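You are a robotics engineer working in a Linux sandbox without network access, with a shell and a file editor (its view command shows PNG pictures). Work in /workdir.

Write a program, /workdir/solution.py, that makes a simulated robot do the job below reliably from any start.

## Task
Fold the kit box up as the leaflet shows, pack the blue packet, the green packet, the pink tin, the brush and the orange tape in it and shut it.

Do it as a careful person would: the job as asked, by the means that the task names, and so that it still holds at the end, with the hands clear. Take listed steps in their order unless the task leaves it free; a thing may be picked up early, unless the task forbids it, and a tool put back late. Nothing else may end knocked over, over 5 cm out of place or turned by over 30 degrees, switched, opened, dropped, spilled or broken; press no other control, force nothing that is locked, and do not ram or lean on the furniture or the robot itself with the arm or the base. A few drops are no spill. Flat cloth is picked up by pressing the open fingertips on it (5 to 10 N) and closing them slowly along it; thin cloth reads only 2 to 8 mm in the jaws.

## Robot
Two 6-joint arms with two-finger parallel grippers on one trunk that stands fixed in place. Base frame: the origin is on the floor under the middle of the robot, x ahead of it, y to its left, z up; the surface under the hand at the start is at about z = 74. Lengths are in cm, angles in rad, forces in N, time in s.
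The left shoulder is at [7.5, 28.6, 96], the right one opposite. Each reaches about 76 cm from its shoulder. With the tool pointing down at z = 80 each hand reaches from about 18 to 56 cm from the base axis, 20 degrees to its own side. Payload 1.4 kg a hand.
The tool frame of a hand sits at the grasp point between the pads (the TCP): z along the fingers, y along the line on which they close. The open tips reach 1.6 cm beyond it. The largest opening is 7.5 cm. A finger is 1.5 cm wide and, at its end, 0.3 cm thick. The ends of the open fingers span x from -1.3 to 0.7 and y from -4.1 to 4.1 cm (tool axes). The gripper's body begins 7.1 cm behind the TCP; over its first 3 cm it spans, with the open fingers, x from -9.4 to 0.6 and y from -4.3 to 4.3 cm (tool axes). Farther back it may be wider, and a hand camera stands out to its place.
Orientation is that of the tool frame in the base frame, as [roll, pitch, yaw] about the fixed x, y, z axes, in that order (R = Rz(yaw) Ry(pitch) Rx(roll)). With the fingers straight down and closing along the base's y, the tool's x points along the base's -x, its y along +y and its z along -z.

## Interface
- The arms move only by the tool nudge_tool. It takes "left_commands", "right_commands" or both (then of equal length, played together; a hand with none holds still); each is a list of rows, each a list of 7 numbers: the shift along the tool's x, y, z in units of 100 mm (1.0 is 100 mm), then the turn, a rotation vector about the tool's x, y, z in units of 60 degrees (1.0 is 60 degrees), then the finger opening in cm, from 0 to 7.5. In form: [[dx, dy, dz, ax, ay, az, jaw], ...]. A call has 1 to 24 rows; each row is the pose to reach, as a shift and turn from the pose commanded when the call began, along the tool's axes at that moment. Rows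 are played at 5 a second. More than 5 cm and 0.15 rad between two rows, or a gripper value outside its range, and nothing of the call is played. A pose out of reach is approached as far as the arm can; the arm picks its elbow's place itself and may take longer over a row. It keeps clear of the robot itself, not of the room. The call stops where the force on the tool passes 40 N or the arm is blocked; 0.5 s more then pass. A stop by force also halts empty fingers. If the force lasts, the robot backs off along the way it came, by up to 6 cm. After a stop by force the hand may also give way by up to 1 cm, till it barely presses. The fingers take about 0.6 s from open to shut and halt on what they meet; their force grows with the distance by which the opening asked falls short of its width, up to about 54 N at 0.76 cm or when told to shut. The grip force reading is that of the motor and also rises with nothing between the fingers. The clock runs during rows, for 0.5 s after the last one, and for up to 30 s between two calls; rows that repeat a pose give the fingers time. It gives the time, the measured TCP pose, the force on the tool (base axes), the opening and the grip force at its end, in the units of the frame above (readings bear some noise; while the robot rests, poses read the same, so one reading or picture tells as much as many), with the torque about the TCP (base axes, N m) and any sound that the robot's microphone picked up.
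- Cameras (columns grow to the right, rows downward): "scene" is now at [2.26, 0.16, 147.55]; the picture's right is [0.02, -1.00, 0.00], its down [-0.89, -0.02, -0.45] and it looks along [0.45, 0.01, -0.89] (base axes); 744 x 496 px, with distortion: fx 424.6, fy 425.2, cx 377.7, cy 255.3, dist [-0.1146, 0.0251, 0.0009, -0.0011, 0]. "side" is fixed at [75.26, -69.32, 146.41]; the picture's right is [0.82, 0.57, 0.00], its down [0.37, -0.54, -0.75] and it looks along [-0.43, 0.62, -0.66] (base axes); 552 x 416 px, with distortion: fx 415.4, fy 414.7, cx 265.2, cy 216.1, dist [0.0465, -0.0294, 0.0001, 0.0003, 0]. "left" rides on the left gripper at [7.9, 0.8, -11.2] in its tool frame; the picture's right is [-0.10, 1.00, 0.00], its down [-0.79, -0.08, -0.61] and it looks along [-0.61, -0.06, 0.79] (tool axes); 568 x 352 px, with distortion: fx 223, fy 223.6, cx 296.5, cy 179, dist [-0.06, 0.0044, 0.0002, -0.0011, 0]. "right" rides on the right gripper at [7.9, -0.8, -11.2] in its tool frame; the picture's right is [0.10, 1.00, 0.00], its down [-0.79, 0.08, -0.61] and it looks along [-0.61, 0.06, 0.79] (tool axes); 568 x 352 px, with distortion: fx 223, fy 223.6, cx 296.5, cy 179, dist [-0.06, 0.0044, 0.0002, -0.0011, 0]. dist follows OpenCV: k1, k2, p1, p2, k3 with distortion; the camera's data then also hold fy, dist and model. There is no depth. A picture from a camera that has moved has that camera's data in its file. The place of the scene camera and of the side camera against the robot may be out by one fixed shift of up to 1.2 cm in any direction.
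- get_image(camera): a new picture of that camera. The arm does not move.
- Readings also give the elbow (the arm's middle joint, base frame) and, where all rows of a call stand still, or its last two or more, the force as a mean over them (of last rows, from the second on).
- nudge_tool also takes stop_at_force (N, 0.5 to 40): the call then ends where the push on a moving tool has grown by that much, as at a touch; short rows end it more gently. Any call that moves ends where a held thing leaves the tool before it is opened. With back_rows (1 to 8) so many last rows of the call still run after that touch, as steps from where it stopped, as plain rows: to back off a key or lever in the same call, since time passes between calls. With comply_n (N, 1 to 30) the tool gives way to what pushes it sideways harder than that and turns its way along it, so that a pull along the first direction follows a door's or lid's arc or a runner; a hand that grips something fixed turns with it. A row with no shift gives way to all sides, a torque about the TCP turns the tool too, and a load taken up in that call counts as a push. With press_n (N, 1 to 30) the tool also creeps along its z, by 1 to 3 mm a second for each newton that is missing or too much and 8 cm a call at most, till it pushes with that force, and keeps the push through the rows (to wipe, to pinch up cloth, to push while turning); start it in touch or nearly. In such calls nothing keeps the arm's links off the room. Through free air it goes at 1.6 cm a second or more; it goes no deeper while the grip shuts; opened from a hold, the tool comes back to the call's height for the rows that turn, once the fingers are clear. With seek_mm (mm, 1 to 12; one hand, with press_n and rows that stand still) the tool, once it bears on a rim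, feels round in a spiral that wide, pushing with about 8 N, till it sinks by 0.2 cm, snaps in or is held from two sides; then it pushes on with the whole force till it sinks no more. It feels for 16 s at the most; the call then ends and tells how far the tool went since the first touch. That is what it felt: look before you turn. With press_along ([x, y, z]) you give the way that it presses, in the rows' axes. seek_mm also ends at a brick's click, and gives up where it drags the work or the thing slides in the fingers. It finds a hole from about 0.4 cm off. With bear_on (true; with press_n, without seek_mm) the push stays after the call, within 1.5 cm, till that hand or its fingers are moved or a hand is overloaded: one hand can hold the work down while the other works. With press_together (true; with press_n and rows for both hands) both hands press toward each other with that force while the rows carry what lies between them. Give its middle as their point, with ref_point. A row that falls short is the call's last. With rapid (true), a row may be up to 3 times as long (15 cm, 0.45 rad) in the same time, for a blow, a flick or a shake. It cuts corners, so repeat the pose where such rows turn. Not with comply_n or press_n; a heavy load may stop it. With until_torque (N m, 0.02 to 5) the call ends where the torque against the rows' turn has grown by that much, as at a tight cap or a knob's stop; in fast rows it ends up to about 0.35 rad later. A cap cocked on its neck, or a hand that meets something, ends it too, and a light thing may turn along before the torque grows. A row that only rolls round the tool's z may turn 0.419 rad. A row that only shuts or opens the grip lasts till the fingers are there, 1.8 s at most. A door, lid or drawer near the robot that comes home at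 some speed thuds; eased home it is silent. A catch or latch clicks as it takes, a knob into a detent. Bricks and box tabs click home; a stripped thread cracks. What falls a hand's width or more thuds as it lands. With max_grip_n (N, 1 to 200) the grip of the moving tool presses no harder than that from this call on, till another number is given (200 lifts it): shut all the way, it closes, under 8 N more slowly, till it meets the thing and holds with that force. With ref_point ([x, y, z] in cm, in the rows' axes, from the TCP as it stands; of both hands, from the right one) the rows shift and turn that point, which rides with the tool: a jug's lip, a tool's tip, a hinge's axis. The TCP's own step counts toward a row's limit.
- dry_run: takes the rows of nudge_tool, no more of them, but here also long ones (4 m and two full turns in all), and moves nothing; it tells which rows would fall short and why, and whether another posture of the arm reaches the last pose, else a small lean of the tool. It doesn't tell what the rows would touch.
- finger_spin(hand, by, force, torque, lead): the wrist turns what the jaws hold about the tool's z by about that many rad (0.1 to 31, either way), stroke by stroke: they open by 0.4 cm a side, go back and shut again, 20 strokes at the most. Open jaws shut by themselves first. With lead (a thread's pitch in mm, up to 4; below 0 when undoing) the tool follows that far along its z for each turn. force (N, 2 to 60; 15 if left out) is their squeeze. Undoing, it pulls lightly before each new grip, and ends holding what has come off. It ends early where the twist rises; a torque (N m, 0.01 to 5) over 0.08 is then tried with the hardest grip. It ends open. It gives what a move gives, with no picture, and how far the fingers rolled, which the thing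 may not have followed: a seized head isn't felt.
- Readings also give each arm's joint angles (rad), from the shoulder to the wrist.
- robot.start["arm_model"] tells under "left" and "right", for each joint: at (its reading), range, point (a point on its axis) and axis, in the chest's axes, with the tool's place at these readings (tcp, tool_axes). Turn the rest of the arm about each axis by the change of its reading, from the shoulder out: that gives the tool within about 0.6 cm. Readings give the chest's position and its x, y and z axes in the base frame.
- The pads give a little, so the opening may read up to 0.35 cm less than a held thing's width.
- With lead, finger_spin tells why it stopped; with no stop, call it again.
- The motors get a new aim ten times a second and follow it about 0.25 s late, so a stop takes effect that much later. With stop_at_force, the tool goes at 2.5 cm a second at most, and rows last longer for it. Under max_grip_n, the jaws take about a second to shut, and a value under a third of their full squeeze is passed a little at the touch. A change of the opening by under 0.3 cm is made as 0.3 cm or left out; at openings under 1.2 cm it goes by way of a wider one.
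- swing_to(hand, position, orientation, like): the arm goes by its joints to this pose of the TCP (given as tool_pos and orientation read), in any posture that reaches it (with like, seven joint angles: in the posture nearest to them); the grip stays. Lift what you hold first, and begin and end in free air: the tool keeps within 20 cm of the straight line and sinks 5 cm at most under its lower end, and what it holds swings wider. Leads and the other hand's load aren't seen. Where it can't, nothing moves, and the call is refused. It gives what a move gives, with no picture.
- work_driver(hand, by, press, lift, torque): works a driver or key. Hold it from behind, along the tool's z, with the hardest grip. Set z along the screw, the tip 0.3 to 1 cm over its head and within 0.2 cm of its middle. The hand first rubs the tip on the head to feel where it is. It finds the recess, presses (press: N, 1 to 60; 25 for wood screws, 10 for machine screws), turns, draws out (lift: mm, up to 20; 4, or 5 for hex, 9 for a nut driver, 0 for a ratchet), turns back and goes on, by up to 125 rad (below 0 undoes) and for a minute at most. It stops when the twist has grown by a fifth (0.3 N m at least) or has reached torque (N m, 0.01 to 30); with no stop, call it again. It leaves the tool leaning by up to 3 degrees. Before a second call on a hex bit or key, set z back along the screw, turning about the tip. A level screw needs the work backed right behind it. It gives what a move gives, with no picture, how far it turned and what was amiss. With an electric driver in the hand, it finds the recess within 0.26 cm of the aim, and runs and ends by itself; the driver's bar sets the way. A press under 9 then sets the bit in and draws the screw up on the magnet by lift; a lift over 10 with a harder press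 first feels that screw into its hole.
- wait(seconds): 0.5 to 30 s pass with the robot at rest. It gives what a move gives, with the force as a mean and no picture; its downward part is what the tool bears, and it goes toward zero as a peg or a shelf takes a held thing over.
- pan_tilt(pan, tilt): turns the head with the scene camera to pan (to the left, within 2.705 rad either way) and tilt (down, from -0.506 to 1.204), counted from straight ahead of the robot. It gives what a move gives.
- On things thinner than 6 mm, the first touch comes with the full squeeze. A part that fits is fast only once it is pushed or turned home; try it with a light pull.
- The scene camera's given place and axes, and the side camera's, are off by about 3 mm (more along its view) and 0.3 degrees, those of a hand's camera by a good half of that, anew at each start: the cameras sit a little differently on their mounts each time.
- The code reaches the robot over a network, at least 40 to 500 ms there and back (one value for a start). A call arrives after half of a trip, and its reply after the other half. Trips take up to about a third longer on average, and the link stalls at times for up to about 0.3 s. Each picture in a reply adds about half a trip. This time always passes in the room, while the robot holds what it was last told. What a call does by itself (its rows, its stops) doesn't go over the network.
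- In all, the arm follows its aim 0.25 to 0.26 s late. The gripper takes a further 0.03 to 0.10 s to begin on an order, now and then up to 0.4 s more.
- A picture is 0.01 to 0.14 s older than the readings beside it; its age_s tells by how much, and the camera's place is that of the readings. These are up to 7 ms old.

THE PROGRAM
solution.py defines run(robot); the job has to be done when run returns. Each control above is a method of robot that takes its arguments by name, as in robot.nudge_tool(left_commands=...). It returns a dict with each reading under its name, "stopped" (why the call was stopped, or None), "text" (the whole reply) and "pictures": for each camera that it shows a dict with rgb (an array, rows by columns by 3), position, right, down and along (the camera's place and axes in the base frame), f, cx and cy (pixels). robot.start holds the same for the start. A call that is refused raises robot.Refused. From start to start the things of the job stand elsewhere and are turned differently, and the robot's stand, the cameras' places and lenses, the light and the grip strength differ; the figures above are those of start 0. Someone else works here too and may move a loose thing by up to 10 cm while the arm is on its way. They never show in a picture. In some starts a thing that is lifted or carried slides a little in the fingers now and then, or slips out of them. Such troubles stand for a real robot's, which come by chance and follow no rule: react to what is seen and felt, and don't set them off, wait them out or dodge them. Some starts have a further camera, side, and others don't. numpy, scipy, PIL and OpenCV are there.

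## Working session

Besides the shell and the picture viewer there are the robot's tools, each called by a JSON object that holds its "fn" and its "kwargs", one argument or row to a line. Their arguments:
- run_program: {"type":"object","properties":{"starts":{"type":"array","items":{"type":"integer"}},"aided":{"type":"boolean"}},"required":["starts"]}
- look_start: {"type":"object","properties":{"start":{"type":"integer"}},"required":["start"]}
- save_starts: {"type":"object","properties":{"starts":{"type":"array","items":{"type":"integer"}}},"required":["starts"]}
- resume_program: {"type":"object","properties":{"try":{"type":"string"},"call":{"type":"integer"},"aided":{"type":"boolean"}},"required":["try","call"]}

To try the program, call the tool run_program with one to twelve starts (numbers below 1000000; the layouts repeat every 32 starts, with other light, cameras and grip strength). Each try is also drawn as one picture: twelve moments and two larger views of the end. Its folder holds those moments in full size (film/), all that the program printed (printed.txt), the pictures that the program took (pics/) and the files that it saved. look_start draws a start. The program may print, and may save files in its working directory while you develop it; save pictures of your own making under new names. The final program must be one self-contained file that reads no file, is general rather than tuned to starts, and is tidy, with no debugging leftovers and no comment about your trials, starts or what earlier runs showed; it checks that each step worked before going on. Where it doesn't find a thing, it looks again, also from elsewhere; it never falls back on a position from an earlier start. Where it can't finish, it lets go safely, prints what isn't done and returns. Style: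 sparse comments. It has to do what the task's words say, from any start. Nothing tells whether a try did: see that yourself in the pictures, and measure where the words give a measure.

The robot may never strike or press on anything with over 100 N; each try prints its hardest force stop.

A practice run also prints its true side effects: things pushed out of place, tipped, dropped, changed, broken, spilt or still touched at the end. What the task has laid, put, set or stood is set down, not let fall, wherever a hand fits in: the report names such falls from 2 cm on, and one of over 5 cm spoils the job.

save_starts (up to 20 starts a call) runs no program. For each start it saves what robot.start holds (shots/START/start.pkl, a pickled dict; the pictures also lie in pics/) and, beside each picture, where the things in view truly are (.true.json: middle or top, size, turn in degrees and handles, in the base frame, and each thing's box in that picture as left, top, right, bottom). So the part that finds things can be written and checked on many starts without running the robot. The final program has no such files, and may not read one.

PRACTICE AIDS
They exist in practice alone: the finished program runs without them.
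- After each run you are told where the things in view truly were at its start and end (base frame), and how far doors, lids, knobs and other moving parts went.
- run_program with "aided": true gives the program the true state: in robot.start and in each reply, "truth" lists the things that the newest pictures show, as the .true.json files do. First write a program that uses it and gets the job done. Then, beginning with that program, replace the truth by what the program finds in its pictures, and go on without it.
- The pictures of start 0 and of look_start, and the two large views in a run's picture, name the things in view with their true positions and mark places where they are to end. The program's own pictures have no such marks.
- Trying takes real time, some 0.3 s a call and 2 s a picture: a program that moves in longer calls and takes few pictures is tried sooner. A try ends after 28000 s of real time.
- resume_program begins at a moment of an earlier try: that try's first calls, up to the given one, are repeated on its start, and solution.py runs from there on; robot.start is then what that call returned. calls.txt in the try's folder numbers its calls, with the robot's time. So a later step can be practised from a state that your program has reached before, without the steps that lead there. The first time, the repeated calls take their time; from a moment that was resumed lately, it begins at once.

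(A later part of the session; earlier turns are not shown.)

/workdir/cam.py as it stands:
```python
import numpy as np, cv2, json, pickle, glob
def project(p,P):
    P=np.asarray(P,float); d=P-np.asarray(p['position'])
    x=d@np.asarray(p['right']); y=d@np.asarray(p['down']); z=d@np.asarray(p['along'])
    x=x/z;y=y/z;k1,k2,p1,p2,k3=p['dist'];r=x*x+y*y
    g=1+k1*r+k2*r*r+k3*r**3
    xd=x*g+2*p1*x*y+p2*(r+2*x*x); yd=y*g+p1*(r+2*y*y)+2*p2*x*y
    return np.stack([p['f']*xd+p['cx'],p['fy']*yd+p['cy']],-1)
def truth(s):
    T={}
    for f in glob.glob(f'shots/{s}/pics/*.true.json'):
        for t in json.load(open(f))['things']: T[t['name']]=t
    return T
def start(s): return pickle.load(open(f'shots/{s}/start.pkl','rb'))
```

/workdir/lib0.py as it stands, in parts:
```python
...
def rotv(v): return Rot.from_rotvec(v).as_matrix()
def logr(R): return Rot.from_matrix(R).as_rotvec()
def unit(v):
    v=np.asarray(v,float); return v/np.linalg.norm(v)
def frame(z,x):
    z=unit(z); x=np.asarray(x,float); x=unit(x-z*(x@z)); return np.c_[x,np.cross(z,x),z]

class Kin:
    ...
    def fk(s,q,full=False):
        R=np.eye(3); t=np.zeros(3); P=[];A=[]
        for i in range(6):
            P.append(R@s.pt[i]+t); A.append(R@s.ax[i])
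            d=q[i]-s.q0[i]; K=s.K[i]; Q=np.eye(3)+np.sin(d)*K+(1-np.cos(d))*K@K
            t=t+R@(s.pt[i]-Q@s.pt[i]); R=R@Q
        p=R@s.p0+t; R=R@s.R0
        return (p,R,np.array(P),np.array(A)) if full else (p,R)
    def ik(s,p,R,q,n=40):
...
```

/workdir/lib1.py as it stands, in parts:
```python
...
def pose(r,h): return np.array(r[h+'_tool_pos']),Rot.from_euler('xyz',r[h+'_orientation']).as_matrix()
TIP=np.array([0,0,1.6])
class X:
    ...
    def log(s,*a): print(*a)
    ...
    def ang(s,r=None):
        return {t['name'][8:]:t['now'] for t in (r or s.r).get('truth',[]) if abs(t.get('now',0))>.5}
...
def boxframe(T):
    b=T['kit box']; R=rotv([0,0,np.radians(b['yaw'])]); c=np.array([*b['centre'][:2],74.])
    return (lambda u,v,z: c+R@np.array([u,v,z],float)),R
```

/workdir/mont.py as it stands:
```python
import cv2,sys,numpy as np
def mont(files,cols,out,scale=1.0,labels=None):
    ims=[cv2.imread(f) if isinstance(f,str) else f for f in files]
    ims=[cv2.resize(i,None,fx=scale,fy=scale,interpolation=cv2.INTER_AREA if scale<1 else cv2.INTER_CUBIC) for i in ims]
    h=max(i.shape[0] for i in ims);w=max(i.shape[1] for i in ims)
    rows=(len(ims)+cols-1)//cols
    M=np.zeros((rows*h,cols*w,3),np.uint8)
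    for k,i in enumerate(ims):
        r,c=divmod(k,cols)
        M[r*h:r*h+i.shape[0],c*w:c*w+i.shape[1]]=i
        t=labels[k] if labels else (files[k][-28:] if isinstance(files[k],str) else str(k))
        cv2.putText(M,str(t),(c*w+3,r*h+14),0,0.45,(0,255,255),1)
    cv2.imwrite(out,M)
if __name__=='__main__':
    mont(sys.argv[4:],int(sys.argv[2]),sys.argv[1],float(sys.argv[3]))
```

View /workdir/v/a.png

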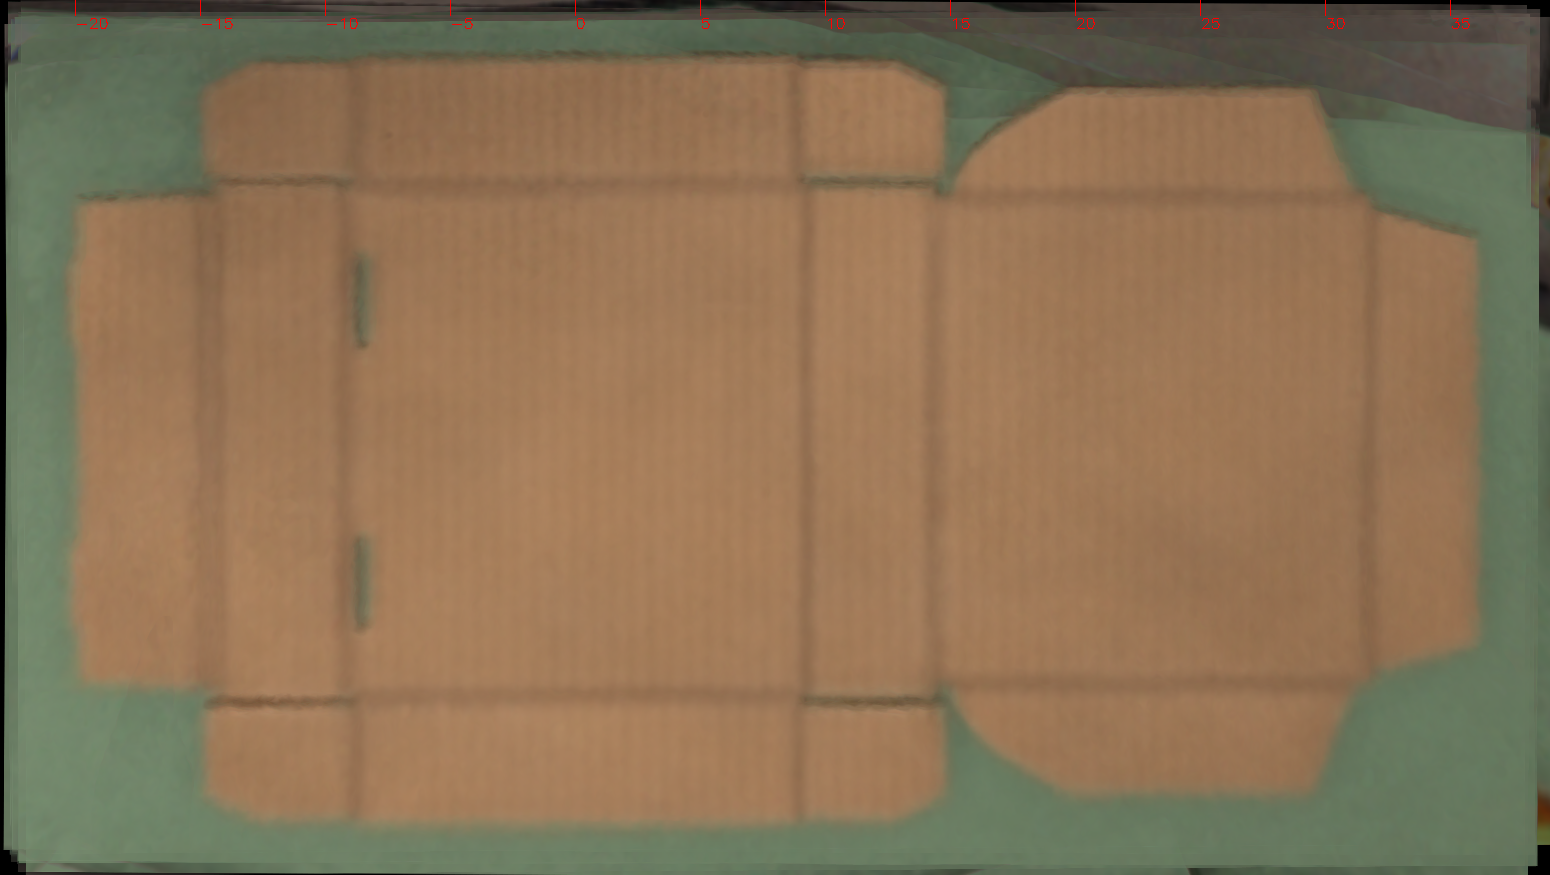

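```bash
cd /workdir; cat > e3.py <<'E'
def run(robot):
    x=X(robot); B,Rb=boxframe(x.T); st=robot.start
    kin={h:Kin(st['arm_model'][h],np.array(st['chest position'])) for h in x.cmd}
    qc={h:kin[h].ik(*x.cmd[h],kin[h].q0)[0] for h in x.cmd}
    rng=np.random.default_rng(1); D=[]
    def jmove(Q,hold=1,slow=1):
        n=int(max(abs(Q[h]-qc[h]).max() for h in Q)/.05*slow)+2
        P={h:[kin[h].fk(qc[h]+(Q[h]-qc[h])*min(k,n)/n) for k in range(1,n+1+hold)] for h in Q}
        for i in range(0,n+hold,24):
            kw={}
            for h in Q:
                pc,Rc=x.cmd[h]
                kw[h+'_commands']=[list(Rc.T@(p-pc)/10)+list(logr(Rc.T@R)/(np.pi/3))+[3.] for p,R in P[h][i:i+24]]
                x.cmd[h]=P[h][i:i+24][-1]
            r=robot.nudge_tool(**kw)
            if 'reach' in r['text'] or r['stopped']: print(r['text'][-300:])
        qc.update(Q); rec(r)
    def rec(r,pics=None): D.append(dict(qc=dict(qc),r={k:v for k,v in r.items() if k not in('pictures','truth')},pics=pics))
    for it in range(14):
        Q={}
        for h,sg in (('left',1),('right',-1)):
            while 1:
                p=np.array([rng.uniform(33,56),sg*rng.uniform(9,22)+2,rng.uniform(80,92)])
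                rad=unit(np.r_[p[:2]-[6,30*sg],0])
                R=rotv([0,0,rng.uniform(-1.3,1.3)])@frame([0,0,-1],-rad)
                R=rotv(np.cross(rad,[0,0,1])*rng.uniform(0,.7)+rng.normal(0,.15,3))@R
                q,e=kin[h].ik(p,R,qc[h])
                if e<.05 and (q>kin[h].lo+.15).all() and (q<kin[h].hi-.15).all() and sg*((p+R@[8,0,-11])[1]-2)>7 and sg*((p+R@[-9,0,-6])[1]-2)>6: break
            Q[h]=q
        jmove(Q)
        D[-1]['pics']={h:robot.get_image(camera=h)['pictures'][h] for h in Q}
        if it%3==0: rec(robot.wait(seconds=5))
        for k in range(3):
            jmove({h:Q[h]+rng.choice([-1,1],6)*rng.uniform(.5,1,6)*[.03,.04,.04,.06,.06,.06] for h in Q},slow=1+k)
            if k==1 and it%2: D[-1]['pics']={h:robot.get_image(camera=h)['pictures'][h] for h in Q}
    pickle.dump(D,open('data.pkl','wb'))
E
cat lib0.py lib1.py e3.py > solution.py
```

```text
(no output)
```

{"fn": "run_program", "kwargs": {
  "starts": [11,4,27],
  "aided": true
}}

```text
start 11: the program ran to its end; ended at 194 s after 111 calls; force stops 0; side effects: none; picture: runs/006_start11/film.png
truly, at the start (base frame, cm): kit box middle [49.5, -1.9, 74.1], turned 13.0 degrees; blue packet middle [43.0, -38.9, 74.9], turned -87.0 degrees; kit box inside top [49.4, -1.8, 74.3], turned 13.0 degrees; green packet middle [61.7, -36.9, 74.9], turned 159.0 degrees; pink tin middle [64.7, -28.5, 74.8], turned -102.0 degrees; brush middle [54.5, 52.0, 74.9], turned 142.0 degrees; orange tape middle [69.8, 36.7, 74.9], turned -47.0 degrees; kit box lid flap middle [41.7, 30.9, 74.1], turned to 0.0 degrees (shut 90.0, open 0.0); kit box left lid wing middle [32.7, 18.0, 74.1], turned to 0.0 degrees (shut 90.0, open 0.0); kit box lid middle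 [44.2, 20.4, 74.1], turned to 0.0 degrees (shut 90.0, open 0.0); kit box right lid wing middle [55.5, 23.4, 74.1], turned to 0.0 degrees (shut 90.0, open 0.0); kit box left front ear middle [39.8, -16.3, 74.1], turned to -0.0 degrees (shut 90.0, open 0.0)
truly, at the end (base frame, cm): kit box middle [49.5, -1.9, 74.1], turned 13.0 degrees; blue packet middle [43.0, -38.9, 74.9], turned -87.0 degrees; kit box inside top [49.4, -1.8, 74.3], turned 13.0 degrees; green packet middle [61.7, -36.9, 74.9], turned 159.0 degrees; pink tin middle [64.7, -28.5, 74.8], turned -102.0 degrees; brush middle [54.5, 52.0, 74.9], turned 142.0 degrees; orange tape middle [69.8, 36.7, 74.9], turned -47.0 degrees; kit box wall top middle [52.8, -16.1, 74.1], turned to -0.0 degrees (shut 90.0, open 0.0); kit box inner wall middle [53.4, -18.9, 74.1], turned to -0.0 degrees (shut 90.0, open 0.0); kit box front wall middle [52.1, -13.3, 74.1], turned to -0.0 degrees (shut 90.0, open 0.0); kit box left lid wing middle [32.7, 18.0, 74.1], turned to 0.0 degrees (shut 90.0, open 0.0); kit box lid flap middle [41.7, 30.9, 74.1], turned to 0.0 degrees (shut 90.0, open 0.0); kit box lid middle [44.2, 20.4, 74.1], turned to 0.0 degrees (shut 90.0, open 0.0); kit box right front ear middle [64.5, -10.4, 74.1], turned to -0.0 degrees (shut 90.0, open 0.0); kit box left front ear middle [39.8, -16.3, 74.1], turned to -0.0 degrees (shut 90.0, open 0.0); kit box left back ear middle [34.4, 6.5, 74.1], turned to 0.0 degrees (shut 90.0, open 0.0)
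truly, parts that move: kit box lid flap turns from 90 (shut) to 0 (open) degrees: 0 at the start, 0 to 0 on the way, 0 at the end; kit box left lid wing turns from 90 (shut) to 0 (open) degrees: 0 at the start, 0 to 0 on the way, 0 at the end; kit box lid turns from 90 (shut) to 0 (open) degrees: 0 at the start, 0 to 0 on the way, 0 at the end; kit box right lid wing turns from 90 (shut) to 0 (open) degrees: 0 at the start, 0 to 0 on the way, 0 at the end; kit box left front ear turns from 90 (shut) to 0 (open) degrees: -0 at the start, -0 to -0 on the way, -0 at the end; kit box inner wall turns from 90 (shut) to 0 (open) degrees: -0 at the start, -0 to -0 on the way, -0 at the end; kit box wall top turns from 90 (shut) to 0 (open) degrees: -0 at the start, -0 to -0 on the way, -0 at the end; kit box front wall turns from 90 (shut) to 0 (open) degrees: -0 at the start, -0 to -0 on the way, -0 at the end

start 4: the program ran to its end; ended at 211 s after 111 calls; force stops 0; side effects: none; picture: runs/006_start4/film.png
truly, at the start (base frame, cm): kit box middle [47.6, -4.0, 74.1], turned 2.0 degrees; blue packet middle [66.5, -30.0, 74.9], turned -73.0 degrees; kit box inside top [47.6, -3.8, 74.3], turned 2.0 degrees; green packet middle [56.8, -35.4, 74.9], turned 11.0 degrees; pink tin middle [48.4, -46.1, 74.8], turned 81.0 degrees; brush middle [48.3, 37.9, 74.9], turned 5.0 degrees; orange tape middle [63.0, 34.1, 74.9], turned -2.0 degrees; kit box lid flap middle [46.7, 29.7, 74.1], turned to 0.0 degrees (shut 90.0, open 0.0); kit box left lid wing middle [35.3, 18.9, 74.1], turned to 0.0 degrees (shut 90.0, open 0.0); kit box lid middle [47.0, 18.9, 74.1], turned to 0.0 degrees (shut 90.0, open 0.0); kit box left front ear middle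 [35.3, -16.1, 74.1], turned to -0.0 degrees (shut 90.0, open 0.0); kit box inner wall middle [48.1, -21.5, 74.1], turned to -0.0 degrees (shut 90.0, open 0.0); kit box right lid wing middle [58.7, 19.6, 74.1], turned to 0.0 degrees (shut 90.0, open 0.0); kit box wall top middle [48.0, -18.6, 74.1], turned to -0.0 degrees (shut 90.0, open 0.0)
truly, at the end (base frame, cm): kit box middle [47.6, -4.0, 74.1], turned 2.0 degrees; blue packet middle [66.5, -30.0, 74.9], turned -73.0 degrees; kit box inside top [47.6, -3.8, 74.3], turned 2.0 degrees; green packet middle [56.8, -35.4, 74.9], turned 11.0 degrees; pink tin middle [48.4, -46.1, 74.8], turned 81.0 degrees; brush middle [48.3, 37.9, 74.9], turned 5.0 degrees; orange tape middle [63.0, 34.1, 74.9], turned -2.0 degrees; kit box front wall middle [48.0, -15.7, 74.1], turned to -0.0 degrees (shut 90.0, open 0.0); kit box wall top middle [48.0, -18.6, 74.1], turned to -0.0 degrees (shut 90.0, open 0.0); kit box inner wall middle [48.1, -21.5, 74.1], turned to -0.0 degrees (shut 90.0, open 0.0); kit box right front ear middle [60.6, -15.4, 74.1], turned to -0.0 degrees (shut 90.0, open 0.0); kit box left lid wing middle [35.3, 18.9, 74.1], turned to 0.0 degrees (shut 90.0, open 0.0); kit box lid flap middle [46.7, 29.7, 74.1], turned to 0.0 degrees (shut 90.0, open 0.0); kit box lid middle [47.0, 18.9, 74.1], turned to 0.0 degrees (shut 90.0, open 0.0); kit box right side middle [60.4, -3.7, 74.1], turned to 0.0 degrees (shut 90.0, open 0.0); kit box left front ear middle [35.3, -16.1, 74.1], turned to -0.0 degrees (shut 90.0, open 0.0)
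truly, parts that move: kit box lid flap turns from 90 (shut) to 0 (open) degrees: 0 at the start, 0 to 0 on the way, 0 at the end; kit box left lid wing turns from 90 (shut) to 0 (open) degrees: 0 at the start, 0 to 0 on the way, 0 at the end; kit box lid turns from 90 (shut) to 0 (open) degrees: 0 at the start, 0 to 0 on the way, 0 at the end; kit box left front ear turns from 90 (shut) to 0 (open) degrees: -0 at the start, -0 to -0 on the way, -0 at the end; kit box inner wall turns from 90 (shut) to 0 (open) degrees: -0 at the start, -0 to -0 on the way, -0 at the end; kit box right lid wing turns from 90 (shut) to 0 (open) degrees: 0 at the start, 0 to 0 on the way, 0 at the end; kit box wall top turns from 90 (shut) to 0 (open) degrees: -0 at the start, -0 to -0 on the way, -0 at the end; kit box front wall turns from 90 (shut) to 0 (open) degrees: -0 at the start, -0 to -0 on the way, -0 at the end

start 27: the program ran to its end; ended at 199 s after 111 calls; force stops 0; side effects: none; picture: runs/006_start27/film.png
truly, at the start (base frame, cm): kit box middle [44.3, -5.6, 74.1], turned 5.0 degrees; blue packet middle [36.0, -42.2, 74.9], turned -77.0 degrees; kit box inside top [44.3, -5.4, 74.3], turned 5.0 degrees; green packet middle [52.5, -47.4, 74.9], turned 61.0 degrees; pink tin middle [57.8, -34.0, 74.8], turned 19.0 degrees; brush middle [42.0, 37.0, 74.9], turned -46.0 degrees; orange tape middle [62.8, 32.6, 74.9], turned -150.0 degrees; kit box lid flap middle [41.6, 28.0, 74.1], turned to 0.0 degrees (shut 90.0, open 0.0); kit box left lid wing middle [30.8, 16.7, 74.1], turned to 0.0 degrees (shut 90.0, open 0.0); kit box lid middle [42.5, 17.3, 74.1], turned to 0.0 degrees (shut 90.0, open 0.0); kit box left front ear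 middle [32.6, -18.3, 74.1], turned to -0.0 degrees (shut 90.0, open 0.0); kit box inner wall middle [45.7, -23.0, 74.1], turned to -0.0 degrees (shut 90.0, open 0.0); kit box right lid wing middle [54.1, 18.6, 74.1], turned to 0.0 degrees (shut 90.0, open 0.0); kit box wall top middle [45.4, -20.1, 74.1], turned to -0.0 degrees (shut 90.0, open 0.0); kit box left back ear middle [30.7, 5.1, 74.1], turned to 0.0 degrees (shut 90.0, open 0.0)
truly, at the end (base frame, cm): kit box middle [44.3, -5.6, 74.1], turned 5.0 degrees; blue packet middle [36.0, -42.2, 74.9], turned -77.0 degrees; kit box inside top [44.3, -5.4, 74.3], turned 5.0 degrees; green packet middle [52.5, -47.4, 74.9], turned 61.0 degrees; pink tin middle [57.8, -34.0, 74.8], turned 19.0 degrees; brush middle [42.0, 37.0, 74.9], turned -46.0 degrees; orange tape middle [62.8, 32.6, 74.9], turned -150.0 degrees; kit box right front ear middle [57.9, -16.3, 74.1], turned to -0.0 degrees (shut 90.0, open 0.0); kit box front wall middle [45.2, -17.2, 74.1], turned to -0.0 degrees (shut 90.0, open 0.0); kit box wall top middle [45.4, -20.1, 74.1], turned to -0.0 degrees (shut 90.0, open 0.0); kit box lid flap middle [41.6, 28.0, 74.1], turned to 0.0 degrees (shut 90.0, open 0.0); kit box inner wall middle [45.7, -23.0, 74.1], turned to -0.0 degrees (shut 90.0, open 0.0); kit box left lid wing middle [30.8, 16.7, 74.1], turned to 0.0 degrees (shut 90.0, open 0.0); kit box lid middle [42.5, 17.3, 74.1], turned to 0.0 degrees (shut 90.0, open 0.0); kit box right side middle [57.0, -4.6, 74.1], turned to 0.0 degrees (shut 90.0, open 0.0); kit box right lid wing middle [54.1, 18.6, 74.1], turned to 0.0 degrees (shut 90.0, open 0.0)
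truly, parts that move: kit box lid flap turns from 90 (shut) to 0 (open) degrees: 0 at the start, 0 to 0 on the way, 0 at the end; kit box left lid wing turns from 90 (shut) to 0 (open) degrees: 0 at the start, 0 to 0 on the way, 0 at the end; kit box lid turns from 90 (shut) to 0 (open) degrees: 0 at the start, 0 to 0 on the way, 0 at the end; kit box left front ear turns from 90 (shut) to 0 (open) degrees: -0 at the start, -0 to -0 on the way, -0 at the end; kit box inner wall turns from 90 (shut) to 0 (open) degrees: -0 at the start, -0 to -0 on the way, -0 at the end; kit box right lid wing turns from 90 (shut) to 0 (open) degrees: 0 at the start, 0 to 0 on the way, 0 at the end; kit box wall top turns from 90 (shut) to 0 (open) degrees: -0 at the start, -0 to -0 on the way, -0 at the end; kit box left back ear turns from 90 (shut) to 0 (open) degrees: 0 at the start, 0 to 0 on the way, 0 at the end
```

```bash
cd /workdir; cat > an1.py <<'E'
from cam import *
exec(open('lib0.py').read()); exec(open('lib1.py').read())
np.set_printoptions(precision=2,suppress=True,linewidth=170)
from scipy.optimize import least_squares
for s in (11,4,27):
  D=pickle.load(open(f'runs/006_start{s}/data.pkl','rb')); st=start(s)
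  for h in ('left','right'):
    k=Kin(st['arm_model'][h],np.array(st['chest position'])); E=[];S=[];Q=[];G=[];W=[];pq=k.q0;pe=None;kind=[]
    for i,d in enumerate(D):
        q=np.array(d['r'][h+'_joint angles'])[k.J]; q=k.ik(*pose(d['r'],h),q)[0]
        e=np.degrees(q-d['qc'][h]); dq=d['qc'][h]-pq; pq=d['qc'][h]
        if abs(dq).max()<1e-9: W.append(e-pe); continue
        pe=e; p,R,P,A=k.fk(q,True)
        g=[0,0,.25*P[2]+.25*P[3]+.5*(P[5]),0]
        M=[(1.2,(P[1]+P[2])/2,1),(1.,(P[2]+P[3])/2,2),(.45,P[4],3),(.35,P[5],4),(.6,p+R@[-4,0,-8],5)]
        G.append([sum(m*9.8*np.cross(c-P[j],[0,0,-.01])@A[j] for m,c,l in M if l>=j) for j in range(6)])
        E.append(e);S.append(np.degrees(dq))
    E,S,G=map(np.array,(E,S,G)); print(s,h,'creep',np.abs(W).max(0))
    for j in range(6):
        ok=abs(S[:,j])>2.5; sg=np.sign(S[ok,j]); g=G[ok,j]
        X_=np.c_[-sg,np.ones(ok.sum()),g-g.mean(),-sg*(abs(g)-abs(g).mean())]
        if j==0: X_=X_[:,:2]
        c=np.linalg.lstsq(X_,E[ok,j],rcond=None)[0]; c2=np.linalg.lstsq(X_[:,:2],E[ok,j],rcond=None)[0]
        print('  j',j,ok.sum(),c,'rms %.2f %.2f'%((E[ok,j]-X_@c).std(),(E[ok,j]-X_[:,:2]@c2).std()),'g %.1f %.1f'%(g.mean(),g.std()))
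    if s==11 and h=='right': print(np.c_[S,E][:24])
E
python3 an1.py
```

```text
11 left creep [0.06 0.1  0.19 0.12 0.12 0.15]
  j 0 20 [ 0.25 -0.02] rms 0.09 0.09 g 0.0 0.0
  j 1 24 [ 1.13  0.11 -0.04  0.11] rms 0.16 0.22 g 7.7 1.4
  j 2 19 [ 0.88  0.24 -0.24 -0.3 ] rms 0.21 0.23 g 4.7 0.3
  j 3 36 [ 0.67 -0.05  0.22  0.27] rms 0.18 0.21 g 0.6 0.3
  j 4 27 [ 0.7   0.04  0.73 -0.02] rms 0.13 0.14 g -0.0 0.1
  j 5 33 [ 0.69 -0.01 11.65 -2.53] rms 0.16 0.17 g 0.0 0.0
11 right creep [0.1  0.08 0.23 0.11 0.14 0.25]
  j 0 17 [ 0.3  -0.02] rms 0.10 0.10 g 0.0 0.0
  j 1 22 [1.16 0.08 0.03 0.08] rms 0.22 0.28 g 8.0 2.0
  j 2 24 [ 0.75  0.14 -0.21 -0.17] rms 0.29 0.29 g 5.0 0.3
  j 3 29 [ 0.75  0.09 -0.11  0.4 ] rms 0.27 0.28 g 0.8 0.2
  j 4 30 [ 0.7  -0.02  0.2   1.04] rms 0.14 0.15 g 0.0 0.1
  j 5 29 [ 0.63 -0.07  4.25 -6.99] rms 0.14 0.14 g 0.0 0.0
[[ 60.09  14.21  29.24 -61.72  -7.26  56.76  -0.09  -1.13  -0.24   0.58   0.91  -0.46]
 [ -0.89   1.75  -1.67   1.83   2.82   3.18   0.33  -0.91   1.24  -0.79  -0.87  -0.61]
 [  1.92  -0.51   3.8   -5.03   0.4   -0.65  -0.19  -0.41  -0.72   0.65  -0.52   0.09]
 [  0.6    0.39  -0.3    1.44  -6.1   -5.83  -0.21  -0.77  -0.29  -0.68   0.93   0.44]
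 [ -7.17  19.61 -37.65   6.41  -0.03   6.74   0.21  -1.19   0.68  -0.3    0.5   -0.75]
 [ -1.33   1.37  -2.29   2.14  -2.16  -1.84   0.51  -1.26   0.91  -0.69   1.05   0.85]
 [  0.08   0.2    3.56  -0.07   4.37  -0.41   0.28  -1.4   -0.11  -0.38  -0.64   0.43]
 [  0.2   -0.27   0.45  -5.14  -4.43  -0.78   0.05  -1.06  -0.65   1.15   0.63   0.27]
 [  7.66 -36.63  50.76 -16.03   9.8  -81.6   -0.33   0.82  -0.49   0.68  -0.72   0.68]
 [  1.69   1.47  -2.    -2.48  -2.08  -3.27  -0.34  -0.66   1.11   0.96   0.52   0.6 ]
 [ -0.52   0.22   0.71   0.38  -0.61   0.89   0.01  -0.76   0.38   0.28   0.81  -0.38]
 [  0.14   0.15   0.11   4.14   5.56   5.09   0.11  -0.57   0.21  -1.03  -0.4   -0.46]
 [-18.67  22.97 -52.01  44.54  -5.91 130.56   0.31  -1.03   0.87  -0.46   0.65  -0.76]
 [  0.88   1.24  -1.39  -2.43  -2.52  -3.24  -0.31  -1.22   0.99   0.64   0.85   0.56]
 [ -2.1   -2.48  -0.81  -0.36   0.6    5.15   0.22   1.14   0.65   0.54   0.15  -0.82]
 [  2.14   3.49   4.09  -0.56   4.24  -4.93  -0.25  -1.26  -0.7    0.76  -0.62   0.5 ]
 [ 11.53   0.76  -0.08   7.6   10.75 -78.46  -0.34  -0.68  -0.58  -0.15  -0.6    0.64]
 [  1.1    2.09  -2.     1.94  -3.1   -3.15  -0.33  -0.93   0.87  -0.42   0.8    0.72]
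 [ -2.4   -0.6    3.35  -4.49   5.47   5.94   0.32  -0.4   -0.87   0.71  -0.63  -0.58]
 [  0.12  -3.41  -2.73   0.23  -5.02  -0.34   0.2    1.2    1.23   0.17   0.68  -0.24]
 [  8.63 -14.81  33.73 -31.23  -8.6   -9.44  -0.43   0.91  -0.52   0.94   0.62   0.44]
 [  1.47   1.39   1.51   2.65   2.41  -2.32  -0.25  -0.45  -0.38  -0.75  -0.55   0.54]
 [ -0.25  -3.35  -3.01  -0.05  -4.58  -0.07  -0.13   0.87   0.55  -0.05   0.67   0.31]
 [ -2.19   0.17  -0.3   -4.55  -0.78  -0.28   0.35   0.71   0.67   0.77   0.77   0.29]]
4 left creep [0.09 0.32 0.63 0.44 0.08 0.25]
  j 0 20 [ 0.36 -0.  ] rms 0.11 0.11 g 0.0 0.0
  j 1 23 [1.14 0.16 0.02 0.12] rms 0.12 0.20 g 7.7 1.4
  j 2 19 [ 0.79  0.19 -0.08 -0.12] rms 0.33 0.33 g 4.7 0.3
  j 3 36 [ 0.63 -0.09 -0.16  0.28] rms 0.24 0.25 g 0.6 0.3
  j 4 27 [ 0.64 -0.01  0.78  1.04] rms 0.09 0.13 g -0.0 0.1
  j 5 33 [ 0.71  0.02 -4.16 -6.13] rms 0.14 0.14 g 0.0 0.0
4 right creep [0.14 0.14 0.33 0.31 0.12 0.1 ]
  j 0 17 [ 0.24 -0.05] rms 0.13 0.13 g 0.0 0.0
  j 1 22 [1.19 0.14 0.02 0.13] rms 0.15 0.29 g 8.0 2.0
  j 2 24 [ 0.87  0.19 -0.31 -0.14] rms 0.24 0.26 g 5.0 0.3
  j 3 29 [0.7  0.17 0.11 0.26] rms 0.24 0.25 g 0.8 0.2
  j 4 30 [ 0.63 -0.05  0.66  0.17] rms 0.13 0.13 g 0.0 0.1
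  j 5 29 [  0.55  -0.03   7.04 -10.65] rms 0.15 0.16 g 0.0 0.0
27 left creep [0.11 0.15 0.31 0.23 0.11 0.39]
  j 0 20 [ 0.36 -0.03] rms 0.09 0.09 g 0.0 0.0
  j 1 24 [1.2  0.07 0.   0.1 ] rms 0.15 0.19 g 7.7 1.4
  j 2 19 [ 0.75  0.29 -0.16  0.05] rms 0.15 0.16 g 4.7 0.3
  j 3 36 [ 0.57 -0.05  0.19  0.34] rms 0.21 0.24 g 0.6 0.3
  j 4 27 [0.75 0.07 0.49 1.56] rms 0.12 0.16 g -0.0 0.1
  j 5 33 [ 0.78 -0.02 -6.18  4.57] rms 0.13 0.13 g 0.0 0.0
27 right creep [0.06 0.13 0.25 0.24 0.08 0.15]
  j 0 17 [ 0.29 -0.01] rms 0.10 0.10 g 0.0 0.0
  j 1 22 [1.15 0.13 0.02 0.09] rms 0.15 0.23 g 8.0 2.0
  j 2 24 [ 0.71  0.07 -0.05 -0.07] rms 0.18 0.18 g 5.0 0.3
  j 3 29 [ 0.85 -0.03 -0.29  0.24] rms 0.22 0.23 g 0.8 0.2
  j 4 30 [0.73 0.04 0.4  1.52] rms 0.11 0.13 g 0.0 0.1
  j 5 29 [ 0.72 -0.06 12.23 17.26] rms 0.15 0.17 g 0.0 0.0
```

```bash
cd /workdir; cat > box.py <<'E'
def mirror(P): return [(-u,v) for u,v in P]
def sym(P): return P+mirror(P)[::-1]
EAR=[(10.5,8.8),(15.05,8.8),(15.05,12.8),(13.9,14.7),(10.5,14.7)]
WING=[(9.7,15.0),(11.6,16.05),(13.1,18.0),(14.05,19.6),(14.05,29.5),(9.7,31.05)]
# name: parent, point on the crease, its axis, outline as the blank lies flat
PANELS={
 'base':(None,None,None,sym([(10.15,-9.15),(10.15,9.15)])),
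 'front':('base',(0,-9.15),(-1,0),sym([(10.2,-14.2),(10.2,-9.15)])),
 'top':('front',(0,-14.2),(-1,0),sym([(9.85,-14.9),(9.85,-14.2)])),
 'inner':('top',(0,-14.9),(-1,0),sym([(9.55,-19.82),(9.85,-14.9)])),
 'back':('base',(0,9.15),(1,0),sym([(10.2,9.15),(10.2,14.2)])),
 'lid':('back',(0,14.2),(1,0),sym([(9.7,14.2),(9.7,31.55)])),
 'flap':('lid',(0,31.55),(1,0),sym([(9.4,31.55),(8.15,35.92)])),
}
for _s in (1,-1):
    _m=lambda P:[(_s*u,v) for u,v in P]
    PANELS['side',_s]=('base',(10.15*_s,0),(0,-_s),_m([(10.15,-8.8),(15.2,-8.8),(15.2,8.8),(10.15,8.8)]))
    PANELS['bear',_s]=(('side',_s),(0,8.8),(1,0),_m(EAR))
    PANELS['fear',_s]=(('side',_s),(0,-8.8),(-1,0),_m([(u,-v) for u,v in EAR]))
    PANELS['wing',_s]=('lid',(9.7*_s,0),(0,-_s),_m(WING))
def frames(ang):
    F={}
    for n,(par,pt,ax,_) in PANELS.items():
        if par is None: F[n]=(np.eye(3),np.zeros(3)); continue
        Q=rotv(np.radians(ang.get(n,0))*np.array([*ax,0.])); c=np.array([*pt,.15]); R,t=F[par]
        F[n]=(R@Q,t+R@(c-Q@c))
    return F
E
cat > an2.py <<'E'
from cam import *
exec(open('lib0.py').read()); exec(open('lib1.py').read()); exec(open('box.py').read())
from mont import mont
s=11;D=pickle.load(open(f'runs/006_start{s}/data.pkl','rb'));B,Rb=boxframe(truth(s));O=[]
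for d in D:
    for h,p in (d['pics'] or {}).items():
        im=p['rgb'][...,::-1].copy()
        for n,(_,_,_,P) in PANELS.items():
            for a,b in zip(P,P[1:]+P[:1]):
                W=np.array([B(*(np.array(a)+(np.array(b)-a)*t),.3) for t in np.linspace(0,1,12)])
                c=(W-p['position'])@np.c_[p['right'],p['down'],p['along']]; ok=np.hypot(c[:,0],c[:,1])<1.9*c[:,2]
                for x,y in project(p,W[ok]): cv2.circle(im,(int(x),int(y)),1,(0,0,255),-1)
        O.append(im)
mont(O[:27:3],3,'v/a.png')
E
python3 an2.py
```

```text
(no output)
```

View /workdir/v/a.png

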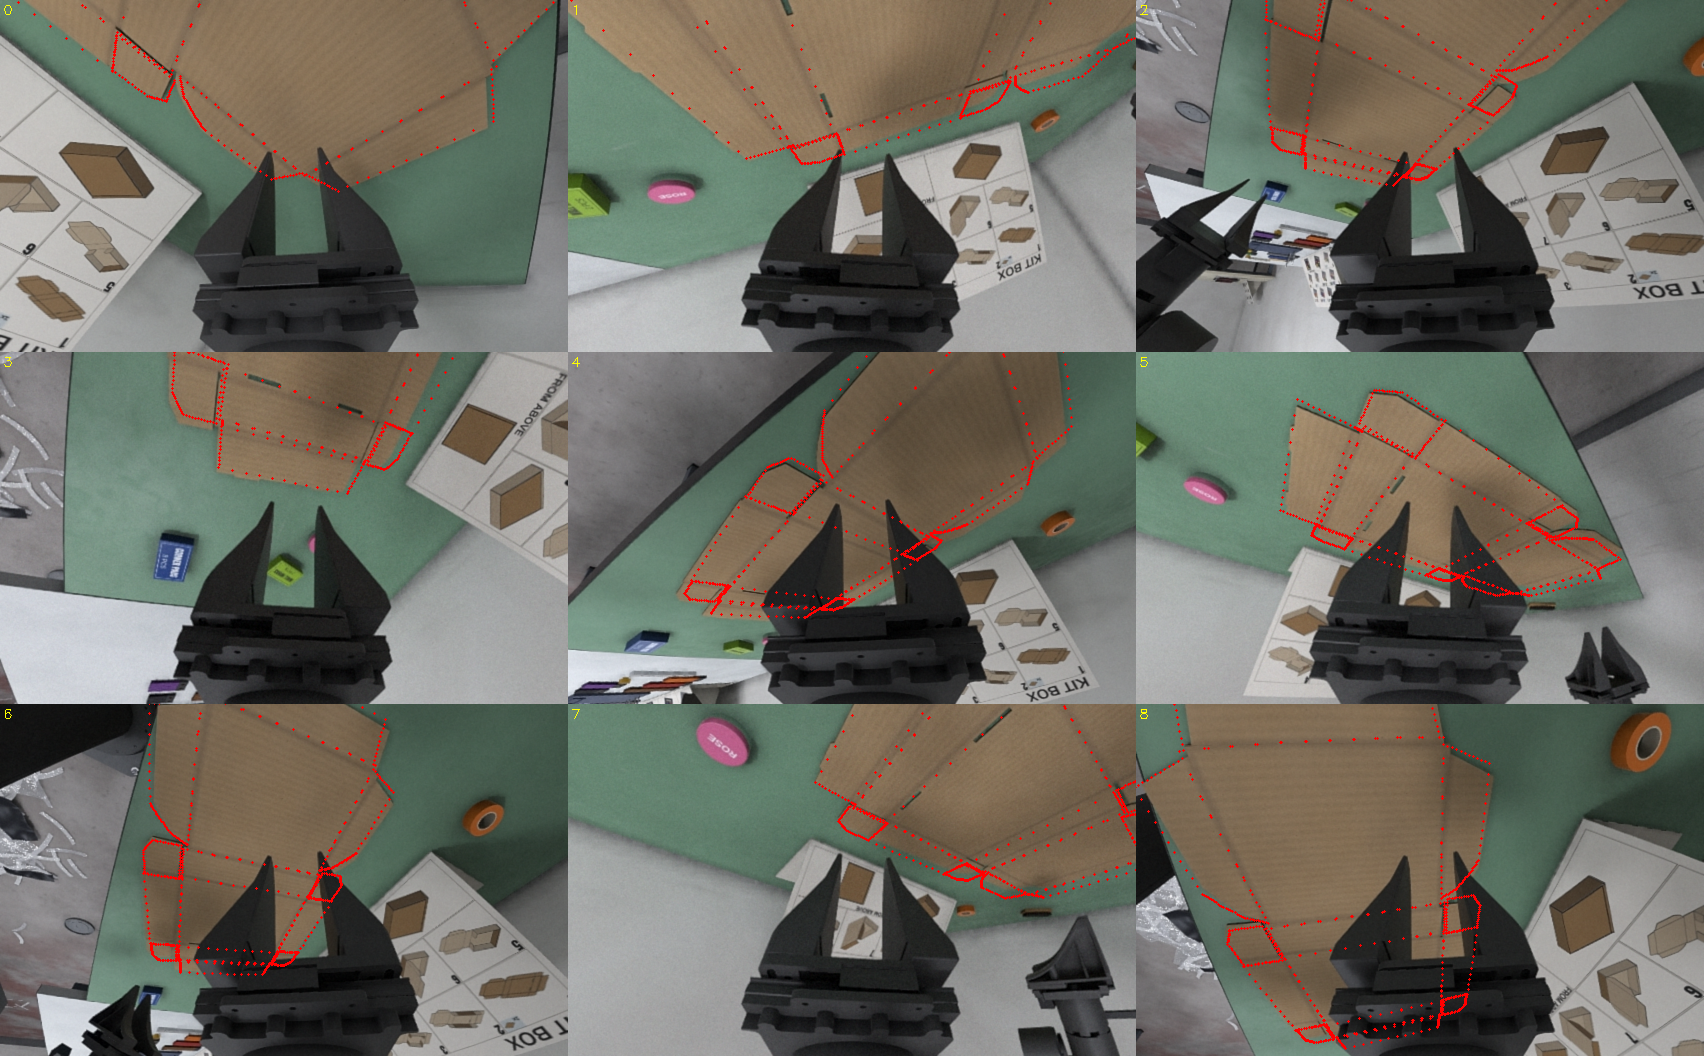

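```bash
cd /workdir; cat > fit0.py <<'E'
def blank_points():
    P=[];N=[];K=[]
    def add(a,b,kind,step=.6):
        a,b=np.array(a,float),np.array(b,float); L=np.linalg.norm(b-a); n=max(1,int((L-.6)/step)); d=(b-a)/L
        for t in (np.arange(n)+.5)/n*(L-.6)+.3:
            for s in (1,-1):
                p=a+d*t; P.append([s*p[0],p[1],.3]); N.append([s*d[1],-d[0],0]); K.append(kind)
    for line in ([(0,-19.82),(3.8,-19.82)],[(7.6,-19.82),(9.55,-19.82),(9.85,-15.)],[(10.5,-14.7),(13.9,-14.7),(15.05,-12.8),(15.05,-8.8)],[(15.2,-8.8),(15.2,8.8)],[(15.05,8.8),(15.05,12.8),(13.9,14.7),(11.5,14.7)],WING[1:],[(9.4,31.55),(8.15,35.92),(0,35.92)]):
        for a,b in zip(line,line[1:]): add(a,b,0)
    for v,u in ((-9.15,10),(9.15,10),(14.2,9.5),(31.55,9.3),(-14.55,9.7)): add((0,v),(u,v),1)
    add((10.15,-8.5),(10.15,8.5),1); add((9.7,15.5),(9.7,30.5),1)
    add((10.6,8.8),(15,8.8),1); add((10.6,-8.8),(15,-8.8),1)
    return np.array(P),np.array(N),np.array(K)
BP,BN,BK=blank_points()
def proj(p,c):
    z=np.maximum(c[...,2],1e-3); x=c[...,0]/z;y=c[...,1]/z;k1,k2,p1,p2,k3=p['dist'];r=np.minimum(x*x+y*y,4)
    g=1+k1*r+k2*r*r+k3*r**3
    return np.stack([p['f']*(x*g+2*p1*x*y+p2*(r+2*x*x))+p['cx'],p['fy']*(y*g+p1*(r+2*y*y)+2*p2*x*y)+p['cy']],-1)
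def fit_blank(p,Rc,tc,dbg=None):
    """Rc,tc: camera pose in the box frame"""
    rgb=cv2.GaussianBlur(p['rgb'].astype(np.float32),(0,0),.7); H,W=rgb.shape[:2]
    lum=rgb.sum(-1)+10; ch=(rgb[...,0]-rgb[...,1])/lum; L=np.log(lum)
    x=np.zeros(6)
    def cam(x,P): 
        return (P-tc-x[:3])@(rotv(x[3:]/20)@Rc)
    for it,rng in enumerate((14,10,6,4,3,3)):
        c=cam(x,BP); m=proj(p,c); ok=(c[:,2]>3)&(m[:,0]>4)&(m[:,0]<W-5)&(m[:,1]>4)&(m[:,1]<H-5)
        P,N,K,m=BP[ok],BN[ok],BK[ok],m[ok]
        t=proj(p,cam(x,P+.1*np.cross([0,0,1],N)))-m; n=np.c_[t[:,1],-t[:,0]]; n/=np.linalg.norm(n,axis=1)[:,None]
        sc=((proj(p,cam(x,P+.1*N))-m)*n).sum(1)*10; n*=np.sign(sc)[:,None]; sc=abs(sc)
        s=np.arange(-rng-6,rng+6.1,.5); S=(m[:,None]+s[None,:,None]*n[:,None]).astype(np.float32)
        tt=np.c_[n[:,1],-n[:,0]][:,None].astype(np.float32)
        get=lambda im: sum(cv2.remap(im,(S+k*tt)[...,0],(S+k*tt)[...,1],cv2.INTER_LINEAR,borderMode=cv2.BORDER_REPLICATE) for k in (-1.5,0,1.5))/3
        C,Lm=get(ch),get(L); cm=np.median(cv2.remap(L,m[K==1,:1].astype(np.float32),m[K==1,1:].astype(np.float32),1))
        i=np.arange(12,len(s)-12)
        step=(C[:,i-3]-C[:,i+3])/.08*(Lm[:,i+8]>cm-.8)
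        w=np.clip(np.round(sc*.45*2),4,12).astype(int)[:,None]; g=lambda j:np.take_along_axis(Lm,j,1)
        ridge=np.minimum(g(i-w),g(i+w))-Lm[:,i]; ridge=(.5*ridge+.25*(g(i-w)+g(i+w)-2*Lm[:,i]))/.06*(ridge>0)*(ridge<.25)*(Lm[:,i]>cm-.6)
        sco=np.where(K[:,None]==0,step,ridge); j=(sco*np.exp(-.3*(s[i]/rng)**2)).argmax(1).clip(1,len(i)-2); r=np.arange(len(j))
        a,b,c_=sco[r,j-1],sco[r,j],sco[r,j+1]; d=s[i][j]+.5*np.clip(.5*(a-c_)/np.minimum(a-2*b+c_,-1e-6),-1,1)
        good=b>.5; wt=np.where(K==0,1,.6)*good*(sc>2)
        tgt=(m*n).sum(1)+d
        for k in range(4):
            res=lambda x:(proj(p,cam(x,P))*n).sum(1)-tgt
            r0=res(x); Jm=np.array([(res(x+1e-3*e)-r0)/1e-3 for e in np.eye(6)]).T
            w2=wt/(1+(r0/(rng/3 if k<2 else rng/4))**2)**2*1.0
            Hh=Jm.T@(Jm*w2[:,None])*.3+np.eye(6)*1.
            x=x-np.linalg.solve(Hh,Jm.T@(w2*r0)*.3+x*1.)
    inl=(abs(r0)<1.2)&(wt>0)
    if dbg is not None:
        im=cv2.resize(p['rgb'][...,::-1],None,fx=1.5,fy=1.5)
        for (u,v),g in zip(proj(p,cam(x,P)),inl): cv2.circle(im,(int(u*1.5+.75),int(v*1.5+.75)),1,(0,255,0) if g else (0,0,255),-1)
        dbg.append(im)
    return rotv(x[3:]/20)@Rc,tc+x[:3],inl.sum(),len(inl),np.sqrt(np.diag(np.linalg.inv(Hh))),r0[inl].std()
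def campose(p): return Rot.from_matrix(np.c_[p['right'],p['down'],p['along']]).as_matrix(),np.array(p['position'])
E
cat > an2.py <<'E'
from cam import *
for f in 'lib0 lib1 box fit0'.split(): exec(open(f+'.py').read())
from mont import mont
np.set_printoptions(precision=2,suppress=True,linewidth=170)
OUT={}
for s in (11,4,27):
  D=pickle.load(open(f'runs/006_start{s}/data.pkl','rb'));T=truth(s);B,Rb=boxframe(T);O=[];c=B(0,0,0);OUT[s]=[]
  a=np.array(T['kit box lid flap']['centre'])-T['kit box']['centre']; Rb=rotv([0,0,np.arctan2(-a[0],a[1])])
  for d in D:
    for h,p in (d['pics'] or {}).items():
        Rc,tc=campose(p); R,t,n,m,sd,rms=fit_blank(p,Rb.T@Rc,Rb.T@(tc-c),O); R=Rb@R;t=Rb@t+c
        pm,Rm=pose(d['r'],h); dR=R@Rc.T; tip=pm+Rm@TIP
        dt=t+dR@(tip-tc)-tip
        OUT[s].append((h,d['r'],d['qc'][h],dR,dt,n,sd))
        if s==11 and h=='right': print(h,n,m,'%.2f'%rms,'tip',dt,'rot(tool)',np.degrees(Rm.T@logr(dR)),'sd',sd[:3].max().round(2))
  if s==11: mont(O[:28:7],2,'v/a.png')
pickle.dump(OUT,open('v/hid.pkl','wb'))
E
python3 an2.py
```

```text
right 290 464 0.37 tip [-0.25  0.01  0.51] rot(tool) [-1.2  -1.25  1.62] sd 0.11
right 197 240 0.34 tip [-0.43  0.2   0.57] rot(tool) [-1.11 -0.57  1.56] sd 0.24
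right 194 245 0.37 tip [-0.47  0.23  0.58] rot(tool) [-1.33 -0.74  1.62] sd 0.13
right 197 486 0.37 tip [-0.38 -0.31  0.6 ] rot(tool) [ 0.37 -1.19  2.  ] sd 0.21
right 101 150 0.42 tip [0.11 0.48 0.71] rot(tool) [-1.33  0.14  1.65] sd 0.47
right 102 146 0.42 tip [0.1  0.52 0.72] rot(tool) [-0.95  0.26  1.74] sd 0.51
right 303 432 0.34 tip [-0.24  0.07  0.14] rot(tool) [-1.03 -1.75  2.3 ] sd 0.13
right 246 486 0.41 tip [-0.33 -0.17  0.38] rot(tool) [-0.41 -1.37  1.89] sd 0.16
right 271 486 0.39 tip [-0.37 -0.14  0.37] rot(tool) [-0.39 -1.36  1.66] sd 0.15
right 200 486 0.38 tip [-0.33 -0.07  0.38] rot(tool) [-0.32 -1.77  1.43] sd 0.22
right 248 340 0.39 tip [-0.44 -0.08  0.25] rot(tool) [-0.3  -1.78  1.35] sd 0.19
right 302 409 0.36 tip [-0.3  -0.36  0.24] rot(tool) [-0.15 -1.71  1.69] sd 0.13
right 295 471 0.38 tip [-0.4  -0.33  0.34] rot(tool) [ 0.51 -1.38  1.58] sd 0.19
right 294 477 0.40 tip [-0.36 -0.3   0.22] rot(tool) [ 0.02 -1.91  1.87] sd 0.12
right 286 450 0.39 tip [-0.46 -0.1   0.22] rot(tool) [ 0.01 -1.71  1.67] sd 0.11
right 206 394 0.31 tip [-0.42 -0.2   0.19] rot(tool) [-0.49 -1.65  1.95] sd 0.1
right 247 467 0.34 tip [-0.36 -0.26  0.39] rot(tool) [-0.04 -1.45  1.99] sd 0.21
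right 235 467 0.38 tip [-0.46 -0.14  0.38] rot(tool) [-0.23 -1.59  1.5 ] sd 0.23
right 310 423 0.40 tip [-0.44  0.21  0.36] rot(tool) [-1.23 -1.25  1.54] sd 0.11
right 127 154 0.37 tip [-0.32  0.3   0.28] rot(tool) [-1.6  -0.75  1.74] sd 0.34
right 125 151 0.36 tip [-0.22  0.41  0.28] rot(tool) [-1.39 -0.28  1.78] sd 0.33
```

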